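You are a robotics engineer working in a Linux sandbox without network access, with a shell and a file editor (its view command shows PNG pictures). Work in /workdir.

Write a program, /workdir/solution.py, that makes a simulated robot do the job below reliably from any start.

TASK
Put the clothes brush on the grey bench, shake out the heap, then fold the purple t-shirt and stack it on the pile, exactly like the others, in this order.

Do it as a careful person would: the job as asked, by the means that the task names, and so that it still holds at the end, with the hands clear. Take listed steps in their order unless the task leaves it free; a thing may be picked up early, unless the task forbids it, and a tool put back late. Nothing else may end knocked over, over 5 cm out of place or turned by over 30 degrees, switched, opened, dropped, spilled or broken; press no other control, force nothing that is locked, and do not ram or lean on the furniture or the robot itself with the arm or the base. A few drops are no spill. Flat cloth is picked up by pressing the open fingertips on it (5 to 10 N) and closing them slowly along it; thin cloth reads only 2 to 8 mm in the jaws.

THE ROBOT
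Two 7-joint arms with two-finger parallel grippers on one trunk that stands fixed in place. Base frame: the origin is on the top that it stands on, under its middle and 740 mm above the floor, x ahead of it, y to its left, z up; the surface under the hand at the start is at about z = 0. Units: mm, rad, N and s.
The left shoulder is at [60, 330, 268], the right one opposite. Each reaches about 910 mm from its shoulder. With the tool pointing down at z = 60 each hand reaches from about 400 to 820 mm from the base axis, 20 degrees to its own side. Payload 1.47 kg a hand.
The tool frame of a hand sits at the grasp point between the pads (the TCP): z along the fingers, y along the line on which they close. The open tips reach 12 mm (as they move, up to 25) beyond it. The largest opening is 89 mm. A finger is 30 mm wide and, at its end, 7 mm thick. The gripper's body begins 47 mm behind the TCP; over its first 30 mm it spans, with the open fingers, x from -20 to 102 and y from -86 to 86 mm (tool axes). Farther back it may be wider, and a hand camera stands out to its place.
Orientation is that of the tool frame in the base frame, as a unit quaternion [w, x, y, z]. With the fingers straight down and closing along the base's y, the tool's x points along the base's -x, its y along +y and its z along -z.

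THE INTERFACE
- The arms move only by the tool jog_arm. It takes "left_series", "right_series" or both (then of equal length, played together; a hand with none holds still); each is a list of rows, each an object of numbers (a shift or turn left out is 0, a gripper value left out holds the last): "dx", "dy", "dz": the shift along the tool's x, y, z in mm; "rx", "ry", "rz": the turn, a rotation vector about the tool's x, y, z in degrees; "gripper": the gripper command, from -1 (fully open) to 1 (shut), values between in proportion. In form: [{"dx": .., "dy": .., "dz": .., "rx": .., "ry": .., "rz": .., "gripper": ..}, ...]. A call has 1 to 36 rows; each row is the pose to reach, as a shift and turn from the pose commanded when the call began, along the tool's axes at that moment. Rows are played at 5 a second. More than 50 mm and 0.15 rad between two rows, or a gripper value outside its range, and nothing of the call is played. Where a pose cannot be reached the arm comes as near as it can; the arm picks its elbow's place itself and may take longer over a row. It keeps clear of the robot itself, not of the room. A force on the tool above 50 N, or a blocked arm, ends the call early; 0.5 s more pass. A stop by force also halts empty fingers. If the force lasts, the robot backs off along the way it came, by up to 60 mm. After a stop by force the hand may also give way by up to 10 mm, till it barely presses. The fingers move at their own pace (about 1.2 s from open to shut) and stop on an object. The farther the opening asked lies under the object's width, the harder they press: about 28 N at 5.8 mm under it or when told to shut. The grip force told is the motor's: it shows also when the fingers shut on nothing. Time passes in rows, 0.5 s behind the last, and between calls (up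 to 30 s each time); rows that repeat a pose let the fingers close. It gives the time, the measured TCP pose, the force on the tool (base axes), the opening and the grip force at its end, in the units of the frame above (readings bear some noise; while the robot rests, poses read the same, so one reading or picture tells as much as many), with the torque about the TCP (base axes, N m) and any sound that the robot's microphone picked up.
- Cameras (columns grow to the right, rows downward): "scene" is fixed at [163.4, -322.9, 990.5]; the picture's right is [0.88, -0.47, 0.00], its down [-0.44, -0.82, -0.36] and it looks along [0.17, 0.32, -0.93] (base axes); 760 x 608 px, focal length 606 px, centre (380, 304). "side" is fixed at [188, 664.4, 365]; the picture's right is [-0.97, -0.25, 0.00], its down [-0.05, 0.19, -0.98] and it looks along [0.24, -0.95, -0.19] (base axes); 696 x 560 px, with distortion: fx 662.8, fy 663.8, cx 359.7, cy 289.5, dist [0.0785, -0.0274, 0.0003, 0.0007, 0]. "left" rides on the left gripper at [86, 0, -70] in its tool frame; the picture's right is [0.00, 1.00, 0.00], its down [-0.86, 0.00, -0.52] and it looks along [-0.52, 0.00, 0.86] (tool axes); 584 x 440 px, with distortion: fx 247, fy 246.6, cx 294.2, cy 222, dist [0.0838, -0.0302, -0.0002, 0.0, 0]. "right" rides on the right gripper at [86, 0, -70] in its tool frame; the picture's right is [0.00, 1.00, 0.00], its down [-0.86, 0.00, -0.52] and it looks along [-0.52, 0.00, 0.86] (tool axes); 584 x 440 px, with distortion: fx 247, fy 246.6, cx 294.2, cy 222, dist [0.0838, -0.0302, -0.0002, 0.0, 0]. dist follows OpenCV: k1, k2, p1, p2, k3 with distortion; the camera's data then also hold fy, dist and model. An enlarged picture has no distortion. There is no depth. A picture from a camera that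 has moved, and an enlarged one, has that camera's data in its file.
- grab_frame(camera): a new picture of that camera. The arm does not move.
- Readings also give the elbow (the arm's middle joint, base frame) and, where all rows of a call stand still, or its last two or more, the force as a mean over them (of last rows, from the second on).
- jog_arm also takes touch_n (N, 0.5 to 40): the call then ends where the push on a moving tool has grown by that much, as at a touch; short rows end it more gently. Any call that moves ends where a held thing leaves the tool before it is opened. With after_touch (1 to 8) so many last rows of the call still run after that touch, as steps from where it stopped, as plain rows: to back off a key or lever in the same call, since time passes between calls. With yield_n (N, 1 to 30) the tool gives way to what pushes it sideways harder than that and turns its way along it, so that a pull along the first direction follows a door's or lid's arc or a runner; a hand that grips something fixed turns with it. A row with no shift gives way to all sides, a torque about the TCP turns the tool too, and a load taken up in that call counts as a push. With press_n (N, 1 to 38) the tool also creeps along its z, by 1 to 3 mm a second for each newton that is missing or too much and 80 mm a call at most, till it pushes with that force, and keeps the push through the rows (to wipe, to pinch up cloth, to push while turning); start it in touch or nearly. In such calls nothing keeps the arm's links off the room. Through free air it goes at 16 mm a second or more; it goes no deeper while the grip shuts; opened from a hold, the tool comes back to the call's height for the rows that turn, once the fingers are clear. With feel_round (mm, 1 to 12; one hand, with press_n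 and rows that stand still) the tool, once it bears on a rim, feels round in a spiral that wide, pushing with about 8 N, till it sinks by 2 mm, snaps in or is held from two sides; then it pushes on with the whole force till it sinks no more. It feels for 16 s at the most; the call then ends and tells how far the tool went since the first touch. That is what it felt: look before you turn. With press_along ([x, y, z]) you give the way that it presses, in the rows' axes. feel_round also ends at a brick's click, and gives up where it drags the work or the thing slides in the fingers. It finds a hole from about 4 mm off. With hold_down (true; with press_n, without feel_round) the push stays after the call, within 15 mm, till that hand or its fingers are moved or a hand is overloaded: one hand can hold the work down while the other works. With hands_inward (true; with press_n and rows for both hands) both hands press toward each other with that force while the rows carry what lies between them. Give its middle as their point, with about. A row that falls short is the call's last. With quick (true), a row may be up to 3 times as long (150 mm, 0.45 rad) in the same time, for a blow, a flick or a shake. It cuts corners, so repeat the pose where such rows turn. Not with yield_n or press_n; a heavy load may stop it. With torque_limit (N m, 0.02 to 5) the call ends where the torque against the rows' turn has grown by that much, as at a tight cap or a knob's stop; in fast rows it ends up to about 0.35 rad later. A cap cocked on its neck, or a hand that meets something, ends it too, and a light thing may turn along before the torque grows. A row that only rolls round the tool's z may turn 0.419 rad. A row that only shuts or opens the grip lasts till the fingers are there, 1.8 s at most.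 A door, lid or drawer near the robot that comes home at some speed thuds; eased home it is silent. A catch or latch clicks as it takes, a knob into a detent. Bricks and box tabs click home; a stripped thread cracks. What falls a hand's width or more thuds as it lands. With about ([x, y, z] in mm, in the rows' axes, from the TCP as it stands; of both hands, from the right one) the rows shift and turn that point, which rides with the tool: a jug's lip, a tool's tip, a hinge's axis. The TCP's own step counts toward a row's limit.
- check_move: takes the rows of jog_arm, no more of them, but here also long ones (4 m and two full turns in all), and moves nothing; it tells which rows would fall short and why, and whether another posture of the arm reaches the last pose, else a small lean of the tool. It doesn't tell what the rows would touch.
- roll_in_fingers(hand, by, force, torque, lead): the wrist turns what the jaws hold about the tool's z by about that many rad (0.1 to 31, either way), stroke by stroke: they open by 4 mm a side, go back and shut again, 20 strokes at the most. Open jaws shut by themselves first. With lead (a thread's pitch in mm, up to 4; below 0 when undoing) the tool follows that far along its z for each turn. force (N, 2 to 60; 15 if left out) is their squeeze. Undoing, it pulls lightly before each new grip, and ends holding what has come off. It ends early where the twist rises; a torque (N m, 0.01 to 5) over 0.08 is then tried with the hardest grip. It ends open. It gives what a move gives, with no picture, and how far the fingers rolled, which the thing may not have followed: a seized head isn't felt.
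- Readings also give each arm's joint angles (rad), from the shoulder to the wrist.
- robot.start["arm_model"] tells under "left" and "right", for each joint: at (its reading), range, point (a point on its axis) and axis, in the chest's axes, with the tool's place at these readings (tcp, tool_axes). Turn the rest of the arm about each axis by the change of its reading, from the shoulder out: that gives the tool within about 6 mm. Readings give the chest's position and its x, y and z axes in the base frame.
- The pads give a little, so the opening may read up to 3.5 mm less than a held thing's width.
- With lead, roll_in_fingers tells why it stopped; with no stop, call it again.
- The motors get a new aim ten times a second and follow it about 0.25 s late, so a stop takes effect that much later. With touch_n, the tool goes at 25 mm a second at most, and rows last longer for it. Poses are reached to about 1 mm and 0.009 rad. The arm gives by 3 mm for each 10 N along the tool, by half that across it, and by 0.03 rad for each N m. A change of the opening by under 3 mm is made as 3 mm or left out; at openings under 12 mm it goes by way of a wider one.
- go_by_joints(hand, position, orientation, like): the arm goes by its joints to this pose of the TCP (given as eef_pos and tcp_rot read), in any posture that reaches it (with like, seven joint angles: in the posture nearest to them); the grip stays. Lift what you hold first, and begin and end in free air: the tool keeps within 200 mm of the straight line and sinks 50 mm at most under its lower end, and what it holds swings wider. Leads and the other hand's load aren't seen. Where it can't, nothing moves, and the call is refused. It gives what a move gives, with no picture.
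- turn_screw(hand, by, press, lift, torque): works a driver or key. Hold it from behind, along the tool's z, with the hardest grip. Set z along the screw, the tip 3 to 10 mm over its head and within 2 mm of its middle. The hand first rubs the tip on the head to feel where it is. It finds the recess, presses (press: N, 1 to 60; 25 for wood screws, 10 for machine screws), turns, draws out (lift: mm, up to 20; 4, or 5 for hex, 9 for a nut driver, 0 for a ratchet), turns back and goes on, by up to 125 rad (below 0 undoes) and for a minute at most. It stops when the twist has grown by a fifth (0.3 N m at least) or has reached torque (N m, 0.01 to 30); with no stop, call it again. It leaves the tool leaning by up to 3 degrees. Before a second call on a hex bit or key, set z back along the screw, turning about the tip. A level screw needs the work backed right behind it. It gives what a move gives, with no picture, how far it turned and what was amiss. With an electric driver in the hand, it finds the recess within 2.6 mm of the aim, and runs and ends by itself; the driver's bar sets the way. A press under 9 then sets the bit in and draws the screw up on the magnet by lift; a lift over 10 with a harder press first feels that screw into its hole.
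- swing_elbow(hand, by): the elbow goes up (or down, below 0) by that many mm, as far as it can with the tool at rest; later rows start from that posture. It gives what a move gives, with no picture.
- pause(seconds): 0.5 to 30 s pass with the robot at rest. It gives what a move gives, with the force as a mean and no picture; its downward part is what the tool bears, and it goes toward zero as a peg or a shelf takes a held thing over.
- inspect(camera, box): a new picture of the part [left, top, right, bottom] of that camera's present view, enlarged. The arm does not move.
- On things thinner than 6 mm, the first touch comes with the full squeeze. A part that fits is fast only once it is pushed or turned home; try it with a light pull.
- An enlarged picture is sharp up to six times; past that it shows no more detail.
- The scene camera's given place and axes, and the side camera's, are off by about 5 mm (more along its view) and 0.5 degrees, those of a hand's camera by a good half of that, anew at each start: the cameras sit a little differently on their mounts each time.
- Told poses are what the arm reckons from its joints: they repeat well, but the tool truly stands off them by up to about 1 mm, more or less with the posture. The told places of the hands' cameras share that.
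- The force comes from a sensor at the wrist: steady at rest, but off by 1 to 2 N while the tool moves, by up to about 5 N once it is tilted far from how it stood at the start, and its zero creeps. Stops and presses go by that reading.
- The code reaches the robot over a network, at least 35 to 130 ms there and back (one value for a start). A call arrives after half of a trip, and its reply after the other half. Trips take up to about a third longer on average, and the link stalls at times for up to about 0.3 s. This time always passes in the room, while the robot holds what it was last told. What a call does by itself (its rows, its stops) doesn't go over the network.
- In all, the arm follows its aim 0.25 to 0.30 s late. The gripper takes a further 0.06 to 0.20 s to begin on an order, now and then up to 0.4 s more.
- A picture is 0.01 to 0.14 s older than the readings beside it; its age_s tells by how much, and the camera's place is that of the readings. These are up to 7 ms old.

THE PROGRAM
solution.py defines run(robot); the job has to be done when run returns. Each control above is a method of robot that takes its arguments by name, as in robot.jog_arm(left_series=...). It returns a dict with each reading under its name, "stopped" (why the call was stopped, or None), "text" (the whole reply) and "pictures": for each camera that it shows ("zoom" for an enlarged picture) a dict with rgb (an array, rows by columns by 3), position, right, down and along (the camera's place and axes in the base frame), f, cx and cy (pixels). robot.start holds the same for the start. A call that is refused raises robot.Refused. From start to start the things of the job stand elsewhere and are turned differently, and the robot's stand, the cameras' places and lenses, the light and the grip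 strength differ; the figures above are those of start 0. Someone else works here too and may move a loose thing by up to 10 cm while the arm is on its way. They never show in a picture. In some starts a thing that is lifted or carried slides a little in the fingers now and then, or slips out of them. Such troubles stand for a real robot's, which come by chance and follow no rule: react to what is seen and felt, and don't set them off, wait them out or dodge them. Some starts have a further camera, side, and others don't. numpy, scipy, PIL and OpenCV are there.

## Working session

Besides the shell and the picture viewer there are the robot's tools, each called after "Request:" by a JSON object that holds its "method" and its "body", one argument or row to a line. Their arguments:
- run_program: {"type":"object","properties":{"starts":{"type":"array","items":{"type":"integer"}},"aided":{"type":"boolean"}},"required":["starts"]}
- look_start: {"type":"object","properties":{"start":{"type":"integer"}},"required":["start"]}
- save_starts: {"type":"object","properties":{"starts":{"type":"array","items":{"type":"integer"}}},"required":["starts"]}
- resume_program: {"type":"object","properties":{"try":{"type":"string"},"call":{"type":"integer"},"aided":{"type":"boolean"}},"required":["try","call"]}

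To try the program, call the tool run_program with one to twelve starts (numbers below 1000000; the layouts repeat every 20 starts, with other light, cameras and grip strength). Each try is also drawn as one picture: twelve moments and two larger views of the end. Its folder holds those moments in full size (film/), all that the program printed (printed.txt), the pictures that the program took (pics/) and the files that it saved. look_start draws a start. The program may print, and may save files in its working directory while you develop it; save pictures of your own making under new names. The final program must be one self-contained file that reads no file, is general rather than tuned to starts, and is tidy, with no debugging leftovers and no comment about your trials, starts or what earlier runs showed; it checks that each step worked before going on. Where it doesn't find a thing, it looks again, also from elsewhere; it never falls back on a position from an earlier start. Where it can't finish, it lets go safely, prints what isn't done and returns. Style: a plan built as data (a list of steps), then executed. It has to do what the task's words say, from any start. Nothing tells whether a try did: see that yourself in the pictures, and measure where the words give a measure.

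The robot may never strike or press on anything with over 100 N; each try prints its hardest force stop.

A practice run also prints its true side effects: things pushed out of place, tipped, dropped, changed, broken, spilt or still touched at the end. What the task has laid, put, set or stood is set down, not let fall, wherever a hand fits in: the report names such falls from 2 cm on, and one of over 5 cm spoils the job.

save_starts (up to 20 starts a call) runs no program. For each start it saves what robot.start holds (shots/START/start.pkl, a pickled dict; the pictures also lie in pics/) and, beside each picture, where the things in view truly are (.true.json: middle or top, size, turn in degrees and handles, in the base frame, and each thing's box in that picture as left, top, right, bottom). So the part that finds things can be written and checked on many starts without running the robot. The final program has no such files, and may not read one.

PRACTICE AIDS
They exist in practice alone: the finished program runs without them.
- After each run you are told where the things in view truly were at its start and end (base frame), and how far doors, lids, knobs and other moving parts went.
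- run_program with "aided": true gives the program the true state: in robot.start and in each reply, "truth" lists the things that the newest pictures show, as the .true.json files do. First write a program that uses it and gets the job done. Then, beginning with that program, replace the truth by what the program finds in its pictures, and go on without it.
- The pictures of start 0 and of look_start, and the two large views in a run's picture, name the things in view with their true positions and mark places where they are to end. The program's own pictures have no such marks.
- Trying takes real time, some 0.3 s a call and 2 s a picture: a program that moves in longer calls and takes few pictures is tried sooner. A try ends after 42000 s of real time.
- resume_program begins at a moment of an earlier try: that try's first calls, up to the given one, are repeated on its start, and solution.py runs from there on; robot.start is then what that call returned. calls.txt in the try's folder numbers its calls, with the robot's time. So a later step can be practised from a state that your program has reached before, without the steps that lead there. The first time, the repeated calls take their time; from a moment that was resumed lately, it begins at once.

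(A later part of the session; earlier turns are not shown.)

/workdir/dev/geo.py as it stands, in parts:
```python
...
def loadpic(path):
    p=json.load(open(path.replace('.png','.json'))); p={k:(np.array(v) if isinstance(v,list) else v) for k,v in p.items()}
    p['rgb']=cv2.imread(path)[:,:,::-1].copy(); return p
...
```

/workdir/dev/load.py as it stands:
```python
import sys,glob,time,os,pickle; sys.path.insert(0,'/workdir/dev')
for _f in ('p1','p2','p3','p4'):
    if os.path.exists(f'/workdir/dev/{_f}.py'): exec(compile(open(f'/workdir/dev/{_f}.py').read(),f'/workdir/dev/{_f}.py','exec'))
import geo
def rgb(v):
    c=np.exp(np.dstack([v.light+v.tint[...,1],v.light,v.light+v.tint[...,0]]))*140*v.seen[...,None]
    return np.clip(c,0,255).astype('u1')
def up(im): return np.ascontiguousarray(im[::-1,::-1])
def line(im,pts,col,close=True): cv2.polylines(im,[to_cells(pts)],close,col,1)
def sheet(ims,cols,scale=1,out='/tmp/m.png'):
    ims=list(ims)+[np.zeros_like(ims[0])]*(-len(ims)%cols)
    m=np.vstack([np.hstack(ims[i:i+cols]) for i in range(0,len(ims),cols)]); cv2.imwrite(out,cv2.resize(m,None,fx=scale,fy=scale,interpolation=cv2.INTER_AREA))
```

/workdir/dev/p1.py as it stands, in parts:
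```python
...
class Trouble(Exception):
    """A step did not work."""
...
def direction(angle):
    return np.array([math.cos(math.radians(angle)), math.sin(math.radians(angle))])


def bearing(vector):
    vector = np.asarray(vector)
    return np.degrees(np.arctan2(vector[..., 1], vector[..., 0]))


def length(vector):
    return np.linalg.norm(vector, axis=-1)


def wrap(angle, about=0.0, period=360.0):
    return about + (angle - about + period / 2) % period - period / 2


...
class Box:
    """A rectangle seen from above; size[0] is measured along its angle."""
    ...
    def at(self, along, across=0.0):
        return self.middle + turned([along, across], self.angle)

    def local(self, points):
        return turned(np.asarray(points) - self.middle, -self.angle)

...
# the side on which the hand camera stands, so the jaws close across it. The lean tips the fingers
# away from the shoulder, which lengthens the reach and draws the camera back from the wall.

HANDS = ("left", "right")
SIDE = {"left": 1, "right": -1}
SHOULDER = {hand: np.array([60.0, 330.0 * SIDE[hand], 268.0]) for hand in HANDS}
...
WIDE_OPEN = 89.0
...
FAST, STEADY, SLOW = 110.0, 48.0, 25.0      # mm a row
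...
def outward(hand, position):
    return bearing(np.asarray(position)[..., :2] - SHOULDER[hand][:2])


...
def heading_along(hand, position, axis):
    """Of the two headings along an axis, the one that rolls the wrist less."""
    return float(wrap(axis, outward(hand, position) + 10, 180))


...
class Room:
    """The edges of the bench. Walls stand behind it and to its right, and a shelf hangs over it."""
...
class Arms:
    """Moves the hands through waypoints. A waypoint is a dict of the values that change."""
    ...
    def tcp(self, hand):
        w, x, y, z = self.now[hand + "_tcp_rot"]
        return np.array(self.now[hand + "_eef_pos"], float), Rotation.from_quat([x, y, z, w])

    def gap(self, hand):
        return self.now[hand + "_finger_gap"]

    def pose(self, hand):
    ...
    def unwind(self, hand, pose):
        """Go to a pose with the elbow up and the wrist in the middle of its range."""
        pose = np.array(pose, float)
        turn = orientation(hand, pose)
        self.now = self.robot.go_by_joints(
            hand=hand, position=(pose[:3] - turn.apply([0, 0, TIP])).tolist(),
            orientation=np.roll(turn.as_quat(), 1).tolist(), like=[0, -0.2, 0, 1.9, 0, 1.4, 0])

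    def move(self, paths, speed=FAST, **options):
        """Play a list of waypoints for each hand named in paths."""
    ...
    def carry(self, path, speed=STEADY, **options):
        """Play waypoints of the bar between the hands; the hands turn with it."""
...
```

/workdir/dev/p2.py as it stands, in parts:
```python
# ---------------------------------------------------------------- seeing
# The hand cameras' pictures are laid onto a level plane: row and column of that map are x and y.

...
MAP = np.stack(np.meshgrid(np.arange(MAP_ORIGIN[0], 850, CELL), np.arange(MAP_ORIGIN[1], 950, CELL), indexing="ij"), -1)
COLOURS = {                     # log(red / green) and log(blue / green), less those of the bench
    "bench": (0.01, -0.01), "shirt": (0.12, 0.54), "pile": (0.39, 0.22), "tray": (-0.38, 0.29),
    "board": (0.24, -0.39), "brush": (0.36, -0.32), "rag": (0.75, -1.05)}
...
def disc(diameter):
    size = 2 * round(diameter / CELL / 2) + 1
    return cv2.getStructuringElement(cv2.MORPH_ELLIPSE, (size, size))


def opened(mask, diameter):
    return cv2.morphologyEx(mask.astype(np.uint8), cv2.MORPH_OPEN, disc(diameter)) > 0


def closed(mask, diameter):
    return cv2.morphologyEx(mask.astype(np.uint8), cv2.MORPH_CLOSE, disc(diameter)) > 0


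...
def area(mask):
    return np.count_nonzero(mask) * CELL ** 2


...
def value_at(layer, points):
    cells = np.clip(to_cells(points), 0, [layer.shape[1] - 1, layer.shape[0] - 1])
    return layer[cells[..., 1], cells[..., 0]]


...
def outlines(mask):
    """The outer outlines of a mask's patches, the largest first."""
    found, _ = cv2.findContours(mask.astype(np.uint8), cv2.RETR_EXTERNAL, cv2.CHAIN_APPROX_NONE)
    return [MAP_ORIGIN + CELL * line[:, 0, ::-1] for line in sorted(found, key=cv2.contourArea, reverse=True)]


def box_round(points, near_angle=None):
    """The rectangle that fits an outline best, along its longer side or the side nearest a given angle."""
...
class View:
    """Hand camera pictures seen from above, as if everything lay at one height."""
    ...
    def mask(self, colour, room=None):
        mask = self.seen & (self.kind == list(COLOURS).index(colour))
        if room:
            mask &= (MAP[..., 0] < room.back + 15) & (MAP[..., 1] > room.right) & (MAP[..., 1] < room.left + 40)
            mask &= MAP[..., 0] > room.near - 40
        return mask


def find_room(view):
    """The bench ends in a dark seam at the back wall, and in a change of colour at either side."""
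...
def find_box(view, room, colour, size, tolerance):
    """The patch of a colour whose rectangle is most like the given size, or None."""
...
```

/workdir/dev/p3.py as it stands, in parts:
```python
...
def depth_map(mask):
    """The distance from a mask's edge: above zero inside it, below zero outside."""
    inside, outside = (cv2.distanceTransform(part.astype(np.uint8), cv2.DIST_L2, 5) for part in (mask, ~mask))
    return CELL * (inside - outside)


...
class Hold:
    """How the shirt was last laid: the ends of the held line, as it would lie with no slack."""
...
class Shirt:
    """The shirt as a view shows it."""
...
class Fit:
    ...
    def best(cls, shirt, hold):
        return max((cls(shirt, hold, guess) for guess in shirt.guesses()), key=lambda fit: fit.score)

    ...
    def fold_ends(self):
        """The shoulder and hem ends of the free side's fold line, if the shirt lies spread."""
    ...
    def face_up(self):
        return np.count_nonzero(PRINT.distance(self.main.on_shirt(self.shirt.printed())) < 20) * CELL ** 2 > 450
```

View /tmp/m.png

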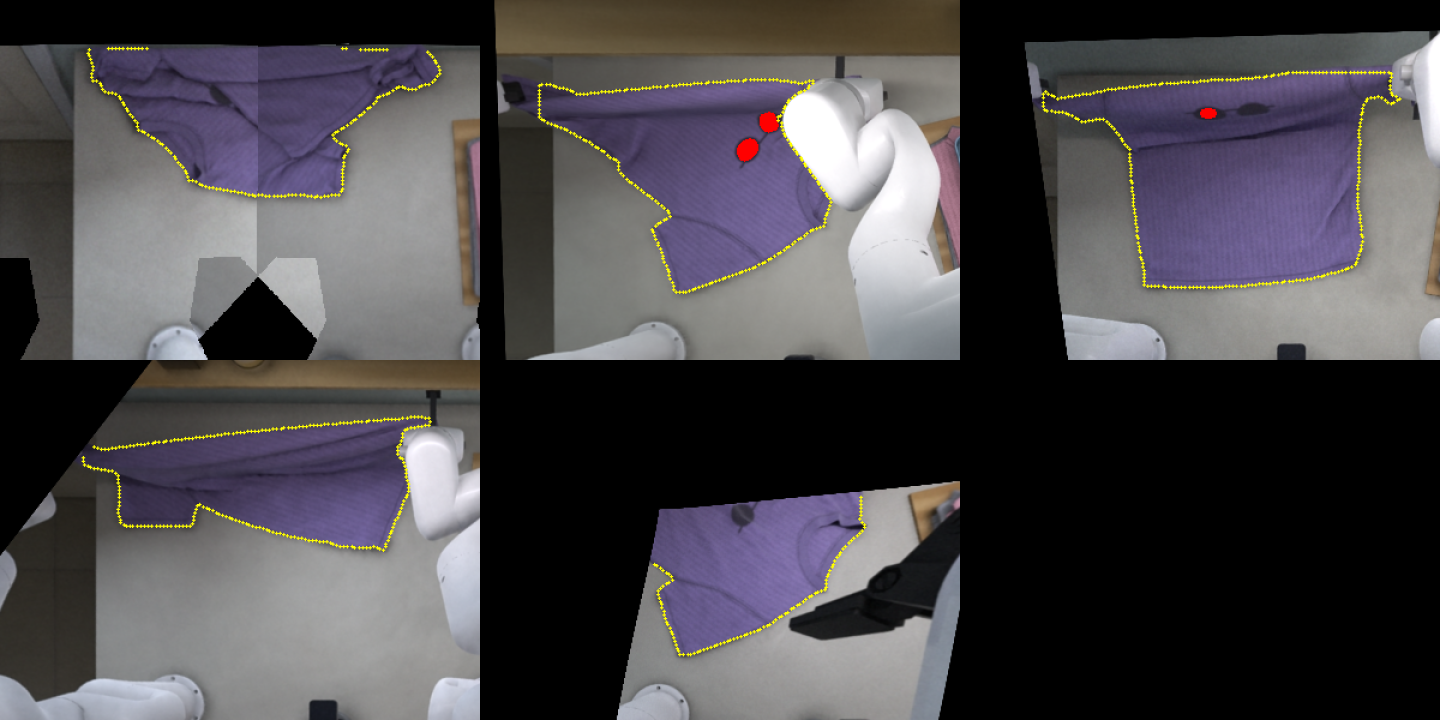

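```bash
cd /workdir; sed -i 's/"shirt": (0.12, 0.54)/"shirt": (0.13, 0.48)/' dev/p2.py
cat > dev/p4.py <<'E'


# ---------------------------------------------------------------- the job

BRUSH_SIZE, BRUSH_HEIGHT = (122.0, 42.0), 30.0
TRAY_SIZE, TRAY_HEIGHT = (310.0, 230.0), 50.0
PILE_SEEN, PILE_HEIGHT = (340.0, 276.0), 44.0       # the pile's top, short of the collar's points
PACKET = (366.0, 284.0)                             # the folded shirt
PACKET_HEIGHT = 24.0
PINCH_OPENING = 60.0
PLEAT = 20.0                    # a fold comes to lie so far beyond the fingertips that laid it
HANG_X = 235.0                  # the shirt hangs clear of the arms' feet here


class Job:
    def __init__(self, robot):
        self.robot = robot
        self.arms = Arms(robot)
        self.room = self.pile = self.lane = None
        self.tray_home = self.tray_grip = None
        self.tray_parked = False
        self.hold = self.fit = self.strip = self.packet = None
        self.packet_floor = 0.0

    # ------------------------------------------------------------ looking

    def picture(self, hand):
        """A picture by a hand's camera, with points along the links that may stand in its way."""
        reply = self.robot.grab_frame(camera=hand)
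        links = []
        for arm in HANDS:
            position, turn = self.arms.tcp(arm)
            joints = [SHOULDER[arm] * [1, 1, 0], SHOULDER[arm], self.arms.now[arm + "_elbow"], position - turn.apply([0, 0, 247])]
            for start, end in itertools.pairwise(joints + [position] * (arm != hand)):
                links += list(np.linspace(start, end, 8))
        return {**reply["pictures"][hand], "links": links}

    def look(self, places, z=340.0):
        """Pictures from above a place for each hand named."""
        paths = {}
        for hand, place in places.items():
            out = outward(hand, place)
            distance = np.clip(length(place - SHOULDER[hand][:2]) - 50, 200, 700)
            paths[hand] = [{"z": max(self.arms.pose(hand)[2], min(z, 200))},
                           {"place": SHOULDER[hand][:2] + distance * direction(out), "z": z, "heading": out,
                            "lean": 18, "opening": WIDE_OPEN}]
        self.arms.move(paths)
        return [self.picture(hand) for hand in places]

    def rest(self, *hands):
        """Move hands up and aside, out of the other one's way."""
        places = {"left": np.array([270.0, 590.0]), "right": np.array([300.0, max(-560.0, self.room.right + 160)])}
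        self.arms.move({hand: [{"z": max(self.arms.pose(hand)[2], 250)},
                               {"place": places[hand], "z": 310, "heading": outward(hand, places[hand]), "opening": WIDE_OPEN}]
                        for hand in hands})

    def nearer_hand(self, place):
        return "left" if place[1] > 0 else "right"

    def find(self, what, hand, near, size, heights, tolerance=28):
        """Find a thing by its colour and size, from above a place and else from around it."""
        for shift in ((0, 0), (-70, 70), (70, -70), (0, 150)):
            pictures = self.look({hand: near + shift})
            for top, lies_there in heights:
                box = find_box(View(pictures, top - 2), self.room, what, size, tolerance)
                if box and lies_there(box.middle):
                    return box, top
        raise Trouble(f"the {what} is not in sight")

    def on_pile(self, place):
        return self.pile.distance(place) < 0

    def see_shirt(self, z=5.0):
        """Look over the whole lane with both hands; once more from elsewhere if a part was hidden."""
        middle, pictures = np.array([self.room.back - 250, sum(self.lane) / 2]), []
        for shift, apart in ((0, 190), (-110, 250)):
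            pictures += self.look({hand: middle + [shift, SIDE[hand] * apart] for hand in HANDS})
            shirt = Shirt(View(pictures, z), self.room)
            if shirt.hidden < 150:
                break
        return shirt

    def survey(self):
        for hand in sorted(HANDS, key=lambda hand: -SIDE[hand] * self.arms.pose(hand)[1]):
            self.arms.unwind(hand, [425, 20 + 350 * SIDE[hand], 360, 0, 24])
        view = View([self.picture(hand) for hand in HANDS], 0.0)
        self.room = self.arms.room = find_room(view)
        rough = {}
        for what in ("pile", "tray"):
            patches = outlines(opened(view.mask(what, self.room), 20))
            if not patches:
                raise Trouble(f"the {what} is not in sight")
            rough[what] = (patches[0].min(axis=0) + patches[0].max(axis=0)) / 2
        self.rest("left")
        top, _ = self.find("pile", "right", rough["pile"], PILE_SEEN, [(PILE_HEIGHT, lambda _: True)])
        self.pile = Box(top.at(8), PACKET, top.angle)
        self.tray_home = Box(rough["tray"], TRAY_SIZE, 0.0)
        self.lane = (self.pile.corners()[:, 1].max() + 10, self.room.left - 5)

    # ------------------------------------------------------------ the brush and the tray

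    def grasp(self, hand, place, heading, z, opening, width):
        """Take a rigid thing from above."""
        self.arms.move({hand: [{"place": place, "z": max(z + 130, 220), "heading": heading, "opening": opening},
                               {"z": z + 45, "speed": STEADY}]}, speed=STEADY)
        if not self.arms.move({hand: [{"z": z}]}, speed=5, touch_n=6):
            self.arms.move({hand: [{"opening": 0}, {}, {}]}, speed=SLOW)
            if width[0] < self.arms.gap(hand) < width[1]:
                self.arms.holding.add(hand)
                return
        self.arms.move({hand: [{"opening": opening}, {}, {"z": z + 120}]}, speed=STEADY)
        raise Trouble("the fingers did not close on the thing")

    def set_down(self, hand, z, opening):
        """Lower what the hand holds till it stands, at about z, and let go."""
        self.arms.move({hand: [{"z": min(z + 18, self.arms.pose(hand)[2])}]}, speed=SLOW)
        self.arms.move({hand: [{"z": max(z - 20, 3)}]}, speed=3, touch_n=2)
        self.arms.move({hand: [{"opening": opening}, {}, {}, {"z": z + 110}]}, speed=SLOW)

    def find_brush(self, near):
        return self.find("brush", "right", near, BRUSH_SIZE,
                         [(PILE_HEIGHT + BRUSH_HEIGHT, self.on_pile), (BRUSH_HEIGHT, lambda _: True)], tolerance=22)

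    def free_place(self):
        """A clear place for the brush, right of the pile, and its heading there."""
        view = View(self.look({"right": np.array([self.room.back - 230, max(self.pile.middle[1] - 230, self.room.right + 140)])}), 0.0)
        bare = opened(view.mask("bench", self.room), 6)
        clearance = depth_map(closed(bare, 10) & (MAP[..., 0] < self.room.back) & (self.pile.distance(MAP) > 20))
        options = []
        for x, y, axis in itertools.product(np.arange(250, self.room.back - 90, 15),
                                            np.arange(self.room.right + 60, self.pile.middle[1] - 120, 15), (0, 45, 90, 135)):
            place = np.array([x, y])
            room = value_at(clearance, place + np.outer([-45, 0, 45], direction(axis))).min()
            options.append((min(room, 75) - self.pile.distance(place) / 10, room, place, heading_along("right", place, axis)))
        for _, room, place, heading in sorted(options, key=lambda option: -option[0]):
            if room > 40 and self.room.strain("right", place, heading) == 0:
                return place, heading
        raise Trouble("the bench has no free place for the brush")

    def put_brush_on_bench(self):
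        place, heading = self.free_place()
        brush, top = self.find_brush(self.pile.at(0, 70))
        z = top - BRUSH_HEIGHT + 6
        self.grasp("right", brush.middle, heading_along("right", brush.middle, brush.angle), z, 80, (26, 50))
        self.arms.move({"right": [{"z": PILE_HEIGHT + 24}, {"place": place, "heading": heading}]}, speed=SLOW)
        self.set_down("right", 6, 66)
        brush, top = self.find_brush(place)
        if top > BRUSH_HEIGHT or brush.middle[1] > self.pile.middle[1] or self.pile.distance(brush.corners()).min() < 5:
            raise Trouble("the brush does not lie clear of the pile")

    def rim(self, tray, hand, side):
        """Where and with which heading a hand takes the middle of one of the tray's long walls."""
        place = tray.at(0, side * (TRAY_SIZE[1] / 2 - 4))
        return place, heading_along(hand, place, tray.angle)

    def move_tray(self, tray, floor, goal, goal_floor, height):
        options = [(sum(self.room.strain(hand, *self.rim(box, hand, side), z=60) for box in (tray, goal))
                    - SIDE[hand] * side, hand, side) for hand in HANDS for side in (1, -1)]
        strain, hand, side = min(options)
        if strain == math.inf:
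            raise Trouble("no hand reaches the tray")
        self.rest(*(other for other in HANDS if other != hand))
        place, heading = self.rim(tray, hand, side)
        self.grasp(hand, place, heading, floor + 16, 45, (0.8, 8))
        self.arms.move({hand: [{"z": height, "speed": SLOW},
                               {"place": self.rim(goal, hand, side)[0], "heading": heading + goal.angle - tray.angle}]}, speed=40)
        self.set_down(hand, goal_floor + 16, 45)
        return hand

    def find_tray(self, near):
        hand = self.nearer_hand(near)
        self.rest(*(other for other in HANDS if other != hand))
        return self.find("tray", hand, near, TRAY_SIZE, [(PILE_HEIGHT + TRAY_HEIGHT, self.on_pile), (TRAY_HEIGHT, lambda _: True)])

    def park_tray(self):
        """The shirt needs the tray's place too, so the tray waits on the pile."""
        if self.tray_parked:
            return
        self.tray_home, _ = self.find_tray(self.tray_home.middle)
        parking = Box(self.pile.at(0, -15), TRAY_SIZE, self.pile.angle)
        self.move_tray(self.tray_home, 0.0, parking, PILE_HEIGHT, 230)
        self.tray_parked = True

    def return_tray(self):
        near = self.pile.middle
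        for _ in range(3):
            tray, top = self.find_tray(near)
            if length(tray.middle - self.tray_home.middle) < 20 and abs(tray.angle - self.tray_home.angle) < 10:
                self.tray_parked = False
                return
            self.move_tray(tray, top - TRAY_HEIGHT, self.tray_home, 0.0, 110)
            near = self.tray_home.middle
        raise Trouble("the tray is not back in its place")

    # ------------------------------------------------------------ handling cloth

    def easiest(self, hand, place, axis, freedom=90):
        """The strain and heading of the best pinch at a place, with the jaws closing about across an axis."""
        options = []
        for off in sorted(range(-freedom, freedom + 1, 15), key=abs):
            heading = heading_along(hand, place, axis + off)
            options.append((self.room.strain(hand, place, heading) + abs(off) / 3, heading))
        return min(options)

    def pinch(self, spots, top=5.0):
        """Press the open fingertips on the cloth and close them along it. spots: hand -> (place, heading)."""
        if any(self.room.strain(hand, *spot) == math.inf for hand, spot in spots.items()):
            raise Trouble("the place to pinch is out of reach")
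        approach = {hand: [{"place": place, "z": top + 90, "heading": heading, "opening": PINCH_OPENING},
                           {"z": top + 4, "speed": 35}] for hand, (place, heading) in spots.items()}
        for force in (6, 9):
            self.arms.move(approach)
            self.arms.move({hand: [{}, {"opening": 0}, {}] for hand in approach}, speed=STEADY, press_n=force)
            self.arms.holding |= {hand for hand in approach if self.arms.gap(hand) > 1.2}
            approach = {hand: [{"z": top + 20}, {"opening": PINCH_OPENING}, {"z": top, "speed": SLOW}]
                        for hand in approach if hand not in self.arms.holding}
            if not approach:
                return
        raise Trouble("the fingers caught no cloth")

    def lay(self, start, end, slope_from, low, width=None):
        """Let what hangs from the bar come down at 45 degrees between two places, and let go of it."""
        run = length(end - start)
        slope = min(run, slope_from - low)
        width = width or self.arms.bar()[5]
        self.arms.carry([{"place": start, "z": slope_from},
                         {"place": start + (end - start) * slope / run, "z": slope_from - slope},
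                         {"place": end, "z": low, "width": width, "speed": SLOW}, {},
                         {"opening": 36}, {}, {"z": low + 90}])

    def note_hold(self, middle, width, trail, slack=0.0):
        trail = np.array([trail, 0.0])
        self.hold = Hold(middle - slack * trail + np.outer([1, -1], [0, width / 2]), trail, slack)

    def nearest_x(self, ys, heading, spare=0.0):
        """The least x at which both hands work at ease, at the given y of each."""
        for x in np.arange(205.0, 300.0, 5.0):
            if all(self.room.strain(hand, np.array([x - spare, y]), heading) < math.inf for hand, y in zip(HANDS, ys)):
                return x
        return HANG_X

    # ------------------------------------------------------------ shaking out

    def pinch_edge(self):
        """Take the shirt, however it lies, by the most pointed bit of its edge."""
        shirt = self.see_shirt(z=12)
        options = []
        for angle in range(-180, 180, 15):
            tip, inward, bulk = shirt.tip(direction(angle))
            place = tip + 30 * direction(inward)
            heading = wrap(inward + 180, outward("left", place))
            options.append((bulk / 100 + self.room.strain("left", place, heading), angle, place, heading))
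        _, _, place, heading = min(options)
        self.rest("right")
        self.pinch({"left": (place, heading)}, top=14)

    def shake_and_trail(self, height):
        """Shake the shirt in the left hand, and lower it till its lowest end lies on the bench."""
        place = np.array([min(270.0, self.room.back - 400), max(self.lane[0] + 150, -60.0)])
        up, down = {"z": height}, {"z": height - 110}
        self.arms.move({"left": [{"place": place, "z": height - 250, "heading": outward("left", place)},
                                 up, down, down, up, up, down, down, up, up, up,
                                 {"place": [330, place[1] + 330], "z": height - 360, "heading": 0, "speed": 55}]})
        return place

    def see_tail(self, hand, near):
        view = View(self.look({hand: near}, z=250), 6.0)
        tip, inward, _ = Shirt(view, self.room).tip(direction(-90))
        return tip, inward

    def pinch_tail(self, hand, tip, inward):
        place = tip + 27 * direction(inward)
        self.pinch({hand: (place, self.easiest(hand, place, inward)[1])}, top=8)

    def shake_out(self):
        """The lowest point of a hanging shirt is a corner, so end with a corner in each hand."""
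        self.pinch_edge()
        for turn in range(4):
            place = self.shake_and_trail(880 if turn else 720)
            if turn:
                tip, inward = self.see_tail("right", place + [40, -40])
                left = self.arms.pose("left")
                span = length(tip - left[:2]) + left[2]
                if span > 790 or turn == 3:
                    self.pinch_tail("right", tip, inward)
                    return self.stretch_and_lay(min(span, 860) - 190, 470)
                self.rest("right")
            self.arms.move({"left": [{"place": [330, place[1] + 420], "z": 230}, {"place": [330, place[1] + 450], "z": 50},
                                     {"opening": 60}, {}, {"z": 200}]}, speed=70)
            self.pinch_tail("left", *self.see_tail("left", place + [40, 40]))

    def stretch_and_lay(self, width, depth):
        """Pull the shirt taut between the hands, shake it, and lay it down away from the robot."""
        y = sum(self.lane) / 2
        start, end = np.array([HANG_X, y]), np.array([self.room.back - 68, y])
        self.arms.carry([{"z": 150}, {"place": start + [30, 0], "z": 580, "angle": 90, "width": width}, {}, {}], speed=80)
        self.arms.carry([{"width": 900}], speed=5, touch_n=3)
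        width = self.arms.bar()[5] - 12
        up, down = {"z": 580}, {"z": 490}
        self.arms.carry([{"width": width - 20}, down, down, up, up, down, down, up, {"width": width}, {}], speed=FAST)
        slope_from = np.clip(depth - 15, end[0] - start[0], 520)
        self.lay(start, end, slope_from, 14, min(width, self.lane[1] - self.lane[0] - 50))
        self.note_hold(end, width, -1, slope_from - (end[0] - start[0]))

    # ------------------------------------------------------------ spreading

    def see_fit(self):
        self.fit = Fit.best(self.see_shirt(), self.hold)

    def best_pair(self):
        """Of the landmarks in sight, the two that bring the shirt nearest to lying spread."""
        ranks = {("hem", "shoulder", True): 0, ("hem", "sleeve", False): 2, ("hem", "shoulder", False): 2.5,
                 ("hem", "sleeve", True): 3, ("hem", "hem", False): 3.5, ("shoulder", "shoulder", False): 3.5}
        spots, options = self.fit.spots(), []
        pinches = {(key, hand): self.easiest(hand, *spots[key][:2]) for key in spots for hand in HANDS}
        for left, right in itertools.permutations(spots, 2):
            rank = ranks.get((*sorted([left[0], right[0]]), left[1] == right[1]))
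            span = spots[left][0] - spots[right][0]
            if rank is None or length(span) < 230 or span[1] < -40:
                continue
            ends = np.array([np.multiply(LANDMARKS[name][0], [1, side]) for name, side in (left, right)])
            same_as_before = length(ends - self.fit.held).max() < 110
            strain = pinches[left, "left"][0] + pinches[right, "right"][0]
            cost = rank + spots[left][2] + spots[right][2] + 2.5 * same_as_before + strain / 80
            options.append((cost, ends, {hand: (spots[key][0], pinches[key, hand][1]) for key, hand in zip((left, right), HANDS)}))
        cost, ends, pinch = min(options, key=lambda option: option[0], default=(math.inf, None, None))
        if cost == math.inf or self.fit.score < 150:
            raise Trouble("no two corners of the shirt can be made out")
        return ends, pinch

    def spread(self):
        """Take better and better pairs of corners, till the shirt lies flat along the bench."""
        for _ in range(5):
            self.see_fit()
            if self.fit.fold_ends() is not None:
                return
            ends, spots = self.best_pair()
            self.pinch(spots)
            across = direction(bearing(ends[1] - ends[0]) + 90)
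            self.stretch_and_lay(length(ends[1] - ends[0]) - 80, np.abs((PATTERN - ends[0]) @ across).max())
        raise Trouble("the shirt does not come to lie flat")

    # ------------------------------------------------------------ folding
    # Each fold is pinched on its line and lifted, so that the flap hangs; laid down again, the flap trails under.

    def pinch_line(self, ends, top=5.0):
        """Pinch both ends of a line that runs along the bench. Returns the side, in y, of the first end."""
        side = 1 if ends[0][1] > ends[1][1] else -1
        axis = bearing(ends[1] - ends[0])
        self.pinch({hand: (end, self.easiest(hand, end, axis, 45)[1]) for hand, end in zip(HANDS, ends[::side])}, top)
        return side

    def fold_first_side(self):
        """Tuck one side under; a shirt that lies on its face is first turned over by the same hold."""
        turned_over = False
        for _ in range(4):
            ends = self.fit.fold_ends()
            if ends is None:
                raise Trouble("the shirt does not lie spread")
            turned_over = not turned_over and not self.fit.face_up()
            away = self.hold.trail[0] * (-1 if turned_over else 1)
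            collar = self.pinch_line(ends)
            y = self.lane[0] + 360 - 18 * collar
            width = self.arms.bar()[5]
            near, far = self.nearest_x([y + width / 2, y - width / 2], 90), self.room.back - 100
            start, end = ([HANG_X, y], [far, y]) if away > 0 else ([far + 25, y], [near, y])
            start, end = np.array(start), np.array(end)
            self.arms.carry([{"z": 60, "speed": STEADY}, {"place": [340, y], "z": 540, "angle": 90}, {}, {},
                             {"place": start, "z": 500, "speed": STEADY}, {}], speed=80)
            self.lay(start, end, length(end - start) - 10, 14)
            self.note_hold(end + [away * PLEAT, 0], width, -away)
            self.see_fit()
            if not turned_over and self.fit.face_up() and self.second_line() is not None:
                return
        raise Trouble("the first side does not fold")

    def second_line(self):
        """The ends of the second fold, a packet's width from the first, if that is straight and in its place."""
        ends, shirt, trail = self.fit.fold_ends(), self.fit.shirt, self.hold.trail
        if ends is None:
            return None
        along = (shirt.edge - ends[0]) @ direction(bearing(ends[1] - ends[0]))
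        fold = (shirt.normals @ trail < -0.8) & (along > -10) & (along < length(ends[1] - ends[0]) + 10)
        if np.count_nonzero(fold) < 40:
            return None
        line = np.polyfit(shirt.edge[fold, 1], shirt.edge[fold, 0], 1)
        crooked = np.abs(np.polyval(line, shirt.edge[fold, 1]) - shirt.edge[fold, 0]).max()
        off = np.polyval(line, ends[:, 1]) + trail[0] * (PACKET[1] - 4) - ends[:, 0]
        return ends + np.outer(off, [1, 0]) if crooked < 20 and np.abs(off).max() < 32 else None

    def fold_second_side(self):
        """Only peel this side up: lifted all the way, the shirt would let its first fold fall open."""
        ends = self.second_line()
        collar = self.pinch_line(ends)
        bar, rise = self.arms.bar(), np.array([205.0, 125.0])[::collar]
        inward = -self.hold.trail[0] * direction(bar[4] - 90)
        skew = math.degrees(math.asin((rise[0] - rise[1]) / bar[5])) * self.hold.trail[0]
        self.arms.carry([{"z": 25}, {"place": bar[:2] + (rise.mean() - 5) * inward, "z": rise + 25, "angle": bar[4] + skew}, {}, {},
                         {"place": bar[:2] + PLEAT * inward, "z": 20, "angle": bar[4], "speed": 35}, {},
                         {"opening": 36}, {}, {"z": 110}])
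        shirt = self.see_shirt(z=10)
        self.strip = box_round(shirt.edge, near_angle=90 * collar)
        self.check_shape(shirt, self.strip, (660, PACKET[1]), (45, 22), 18)

    def check_shape(self, shirt, box, size, tolerance, stray):
        if (np.abs(np.subtract(box.size, size)) > tolerance).any():
            raise Trouble(f"the folded shirt measures {box.size[0]:.0f} by {box.size[1]:.0f} mm")
        if np.abs(box.local(shirt.edge)[:, 1]).max() > box.size[1] / 2 + stray:
            raise Trouble("a part of the shirt sticks out")
        self.seen = shirt

    def fold_across(self):
        """Tuck the hem half under, and lay the packet where it leaves the tray's place free."""
        strip = self.strip
        line = strip.local(self.seen.edge)[:, 0].max() - PACKET[0] - 8
        ends = [strip.at(line, side * (strip.size[1] / 2 - 24)) for side in (1, -1)]
        for heading, order in ((0.0, ends), (strip.angle, ends[::-1])):
            pinches = {hand: self.easiest(hand, end, strip.angle + 90) for hand, end in zip(HANDS, order)}
            spots = {hand: (end, pinches[hand][1]) for hand, end in zip(HANDS, order)}
            if sum(strain for strain, _ in pinches.values()) < 100 and order[0][0] > 240 - 999 * (order[0][1] < 280):
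                break
        self.pinch(spots, top=10)
        free = (self.lane[0], self.tray_home.corners()[:, 1].min())
        if order is ends:
            y, angle = sum(free) / 2, 90.0
            end = np.array([self.nearest_x([y + 120, y - 120], 90), y])
        else:
            angle = self.arms.bar()[4]
            end = np.array([strip.middle[0], sum(free) / 2]) - (PACKET[0] / 2 - PLEAT) * direction(heading)
        self.lay_packet(end, heading, angle, 0.0)

    def lay_packet(self, end, heading, angle, floor):
        """Lay the shirt, held by its cross fold, so that the collar comes to lie toward heading."""
        hang = PACKET[0] - PLEAT
        start = end + (hang + 20) * direction(heading)
        start += direction(heading) * min(0, self.room.back - 60 - start[0] - 120 * abs(direction(heading)[1]))
        self.arms.carry([{"z": self.packet_floor + 60}, {"z": max(floor, self.packet_floor) + hang + 35},
                         {"place": start, "z": floor + hang + 35, "angle": angle}, {}, {}])
        self.lay(start, end, floor + hang, floor + PACKET_HEIGHT + 4)
        self.packet, self.packet_floor = Box(end + (PACKET[0] / 2 - PLEAT) * direction(heading), PACKET, heading), floor
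        self.see_packet()

    def see_packet(self):
        hand = self.nearer_hand(self.packet.middle)
        self.rest(*(other for other in HANDS if other != hand))
        pictures = self.look({hand: self.packet.middle}, z=self.packet_floor + 350)
        shirt = Shirt(View(pictures, self.packet_floor + PACKET_HEIGHT * 0.6), self.room)
        box = box_round(shirt.edge, near_angle=self.packet.angle)
        reach = box.local(shirt.edge)[:, 0].max() + box.size[0] / 2
        self.packet = Box(box.at((reach - box.size[0]) / 2), (reach, box.size[1]), box.angle)
        self.check_shape(shirt, self.packet, PACKET, (24, 22), 15)

    def stack(self):
        """Carry the packet by its fold and lay it on the pile; again, allowing for the error, if it lies off."""
        aim = self.pile.at(PLEAT - PACKET[0] / 2)
        for _ in range(3):
            packet = self.packet
            corners = [packet.at(26 - packet.size[0] / 2, SIDE[hand] * (packet.size[1] / 2 - 28)) for hand in HANDS]
            self.pinch({hand: (corner, self.easiest(hand, corner, packet.angle + 90)[1]) for hand, corner in zip(HANDS, corners)},
                       top=self.packet_floor + PACKET_HEIGHT)
            self.lay_packet(aim, self.pile.angle, self.pile.angle + 90, PILE_HEIGHT)
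            if np.abs(self.pile.local(self.packet.corners()) - self.pile.local(self.pile.corners())).max() < 20:
                return
            aim = aim + self.pile.middle - self.packet.middle
        raise Trouble("the shirt does not lie square on the pile")

    # ------------------------------------------------------------ ending

    def let_go(self):
        """Put down whatever is held, and open the hands above it."""
        for hand in HANDS:
            if self.arms.opening[hand] < 10:
                self.arms.holding.clear()
                self.arms.move({hand: [{"z": min(self.arms.pose(hand)[2], 130)}]}, speed=STEADY)
                self.arms.move({hand: [{"z": 20}]}, speed=5, touch_n=4)
                self.arms.move({hand: [{"opening": 60}, {}, {"z": 220}]}, speed=STEADY)

    def clear_hands(self):
        self.rest(*HANDS)


@dataclass
class Step:
    name: str
    action: callable
    tries: int = 3
    back_to: str = None         # where to go on after a failure; by default this step is repeated


PLAN = [
    Step("look over the bench", Job.survey),
    Step("put the brush on the bench", Job.put_brush_on_bench, tries=5),
    Step("make room", Job.park_tray, tries=4),
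    Step("shake out the heap", Job.shake_out, tries=4),
    Step("spread the shirt", Job.spread, back_to="shake out the heap"),
    Step("fold the first side", Job.fold_first_side, back_to="spread the shirt"),
    Step("fold the second side", Job.fold_second_side, back_to="shake out the heap"),
    Step("fold the hem under", Job.fold_across, back_to="shake out the heap"),
    Step("put the tray back", Job.return_tray),
    Step("stack the shirt on the pile", Job.stack, tries=1),
    Step("clear the hands", Job.clear_hands),
]


def run(robot):
    job = Job(robot)
    names = [step.name for step in PLAN]
    failures = dict.fromkeys(names, 0)
    index = 0
    while index < len(PLAN):
        step = PLAN[index]
        try:
            step.action(job)
            print(f"done: {step.name}")
            index += 1
        except (Trouble, robot.Refused) as trouble:
            print(f"could not {step.name}: {trouble}")
            failures[step.name] += 1
            if job.room:
                job.let_go()
            if failures[step.name] >= step.tries:
                print("not done: " + ", ".join(names[index:]))
                return
            index = names.index(step.back_to or step.name)
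E
cat > /tmp/t2.py <<'E'
exec(open('/workdir/dev/load.py').read())
for s,names,cx,cy in ((3,['118_left','119_right'],295,-153),(6,['093_scene'],295,-153),(7,['097_scene'],245,-203),(6,['099_right'],295,-153)):
    P=[geo.loadpic(f'/workdir/runs/006_start{s}/pics/{n}.png') for n in names]
    if 'scene' in names[0]: View.unmasked=staticmethod(lambda p:np.ones(p['rgb'].shape[:2],np.uint8))
    v=View(P,4); sh=Shirt(v,Room(cx-390,cx+390,cy-690,cy+690))
    light = cv2.GaussianBlur(v.light, (0, 0), 1.0); around = cv2.morphologyEx(np.where(sh.mask, light, -9).astype(np.float32), cv2.MORPH_CLOSE, disc(70))
    b=cv2.GaussianBlur(v.tint[...,1],(0,0),1.5)/np.median(v.tint[sh.mask,1]); m=opened((around-light>.2)&(sh.depth>5),14)
    n,lab=cv2.connectedComponents(m.astype('u1'))
    print(s,[(int(area(lab==k)),round(float(np.median((around-light)[lab==k])),2),round(float(np.median(b[lab==k])),2)) for k in range(1,n)])
E
python3 /tmp/t2.py
```

```text
3 [(581, 0.56, 1.03), (287, 0.4, 1.08), (362, 0.32, 1.06), (6525, 0.39, 1.0), (1043, 0.36, 1.05), (206, 0.35, 1.04), (406, 0.36, 1.04), (2493, 0.42, 1.03), (687, 0.38, 1.04)]
6 [(2362, 0.68, 0.71), (4368, 0.33, 0.89), (1181, 0.35, 1.02), (206, 0.39, 1.04), (406, 0.32, 0.96)]
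7 [(293, 0.32, 1.2), (3312, 0.42, 1.24), (2525, 0.27, 1.17), (1493, 0.42, 0.74), (1418, 0.45, 0.77)]
6 [(581, 0.74, 1.08), (281, 0.86, 1.14), (1531, 0.42, 0.65)]
```

```bash
cd /workdir; ls -la dev sim; wc -l dev/p*.py
```

```text
dev:
total 132
drwxr-xr-x 2 agent agent  4096 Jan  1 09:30 .
drwxr-xr-x 9 agent agent  4096 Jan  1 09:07 ..
-rw-r--r-- 1 agent agent   806 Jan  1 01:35 e1.py
-rw-r--r-- 1 agent agent  3214 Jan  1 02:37 e2.py
-rw-r--r-- 1 agent agent  3508 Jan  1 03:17 e3.py
-rw-r--r-- 1 agent agent  8612 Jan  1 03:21 e4.py
-rw-r--r-- 1 agent agent  3247 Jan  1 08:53 e5.py
-rw-r--r-- 1 agent agent  1870 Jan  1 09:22 e6.py
-rw-r--r-- 1 agent agent  1381 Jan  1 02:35 geo.py
-rw-r--r-- 1 agent agent  1195 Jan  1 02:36 kin.py
-rw-r--r-- 1 agent agent  3394 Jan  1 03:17 lib0.py
-rw-r--r-- 1 agent agent   793 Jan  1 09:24 load.py
-rwxr-xr-x 1 agent agent    93 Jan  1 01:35 mk.sh
-rw-r--r-- 1 agent agent   616 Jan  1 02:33 mont.py
-rw-r--r-- 1 agent agent 13269 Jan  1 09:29 p1.py
-rw-r--r-- 1 agent agent  8251 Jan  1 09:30 p2.py
-rw-r--r-- 1 agent agent 11402 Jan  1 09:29 p3.py
-rw-r--r-- 1 agent agent 28438 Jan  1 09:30 p4.py

sim:
total 36
drwxr-xr-x 2 agent agent  4096 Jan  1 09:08 .
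drwxr-xr-x 9 agent agent  4096 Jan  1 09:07 ..
-rw-r--r-- 1 agent agent 12292 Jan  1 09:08 cloth.py
-rw-r--r-- 1 agent agent  9593 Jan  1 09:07 jit.py
  288 dev/p1.py
  173 dev/p2.py
  221 dev/p3.py
  524 dev/p4.py
 1206 total
```

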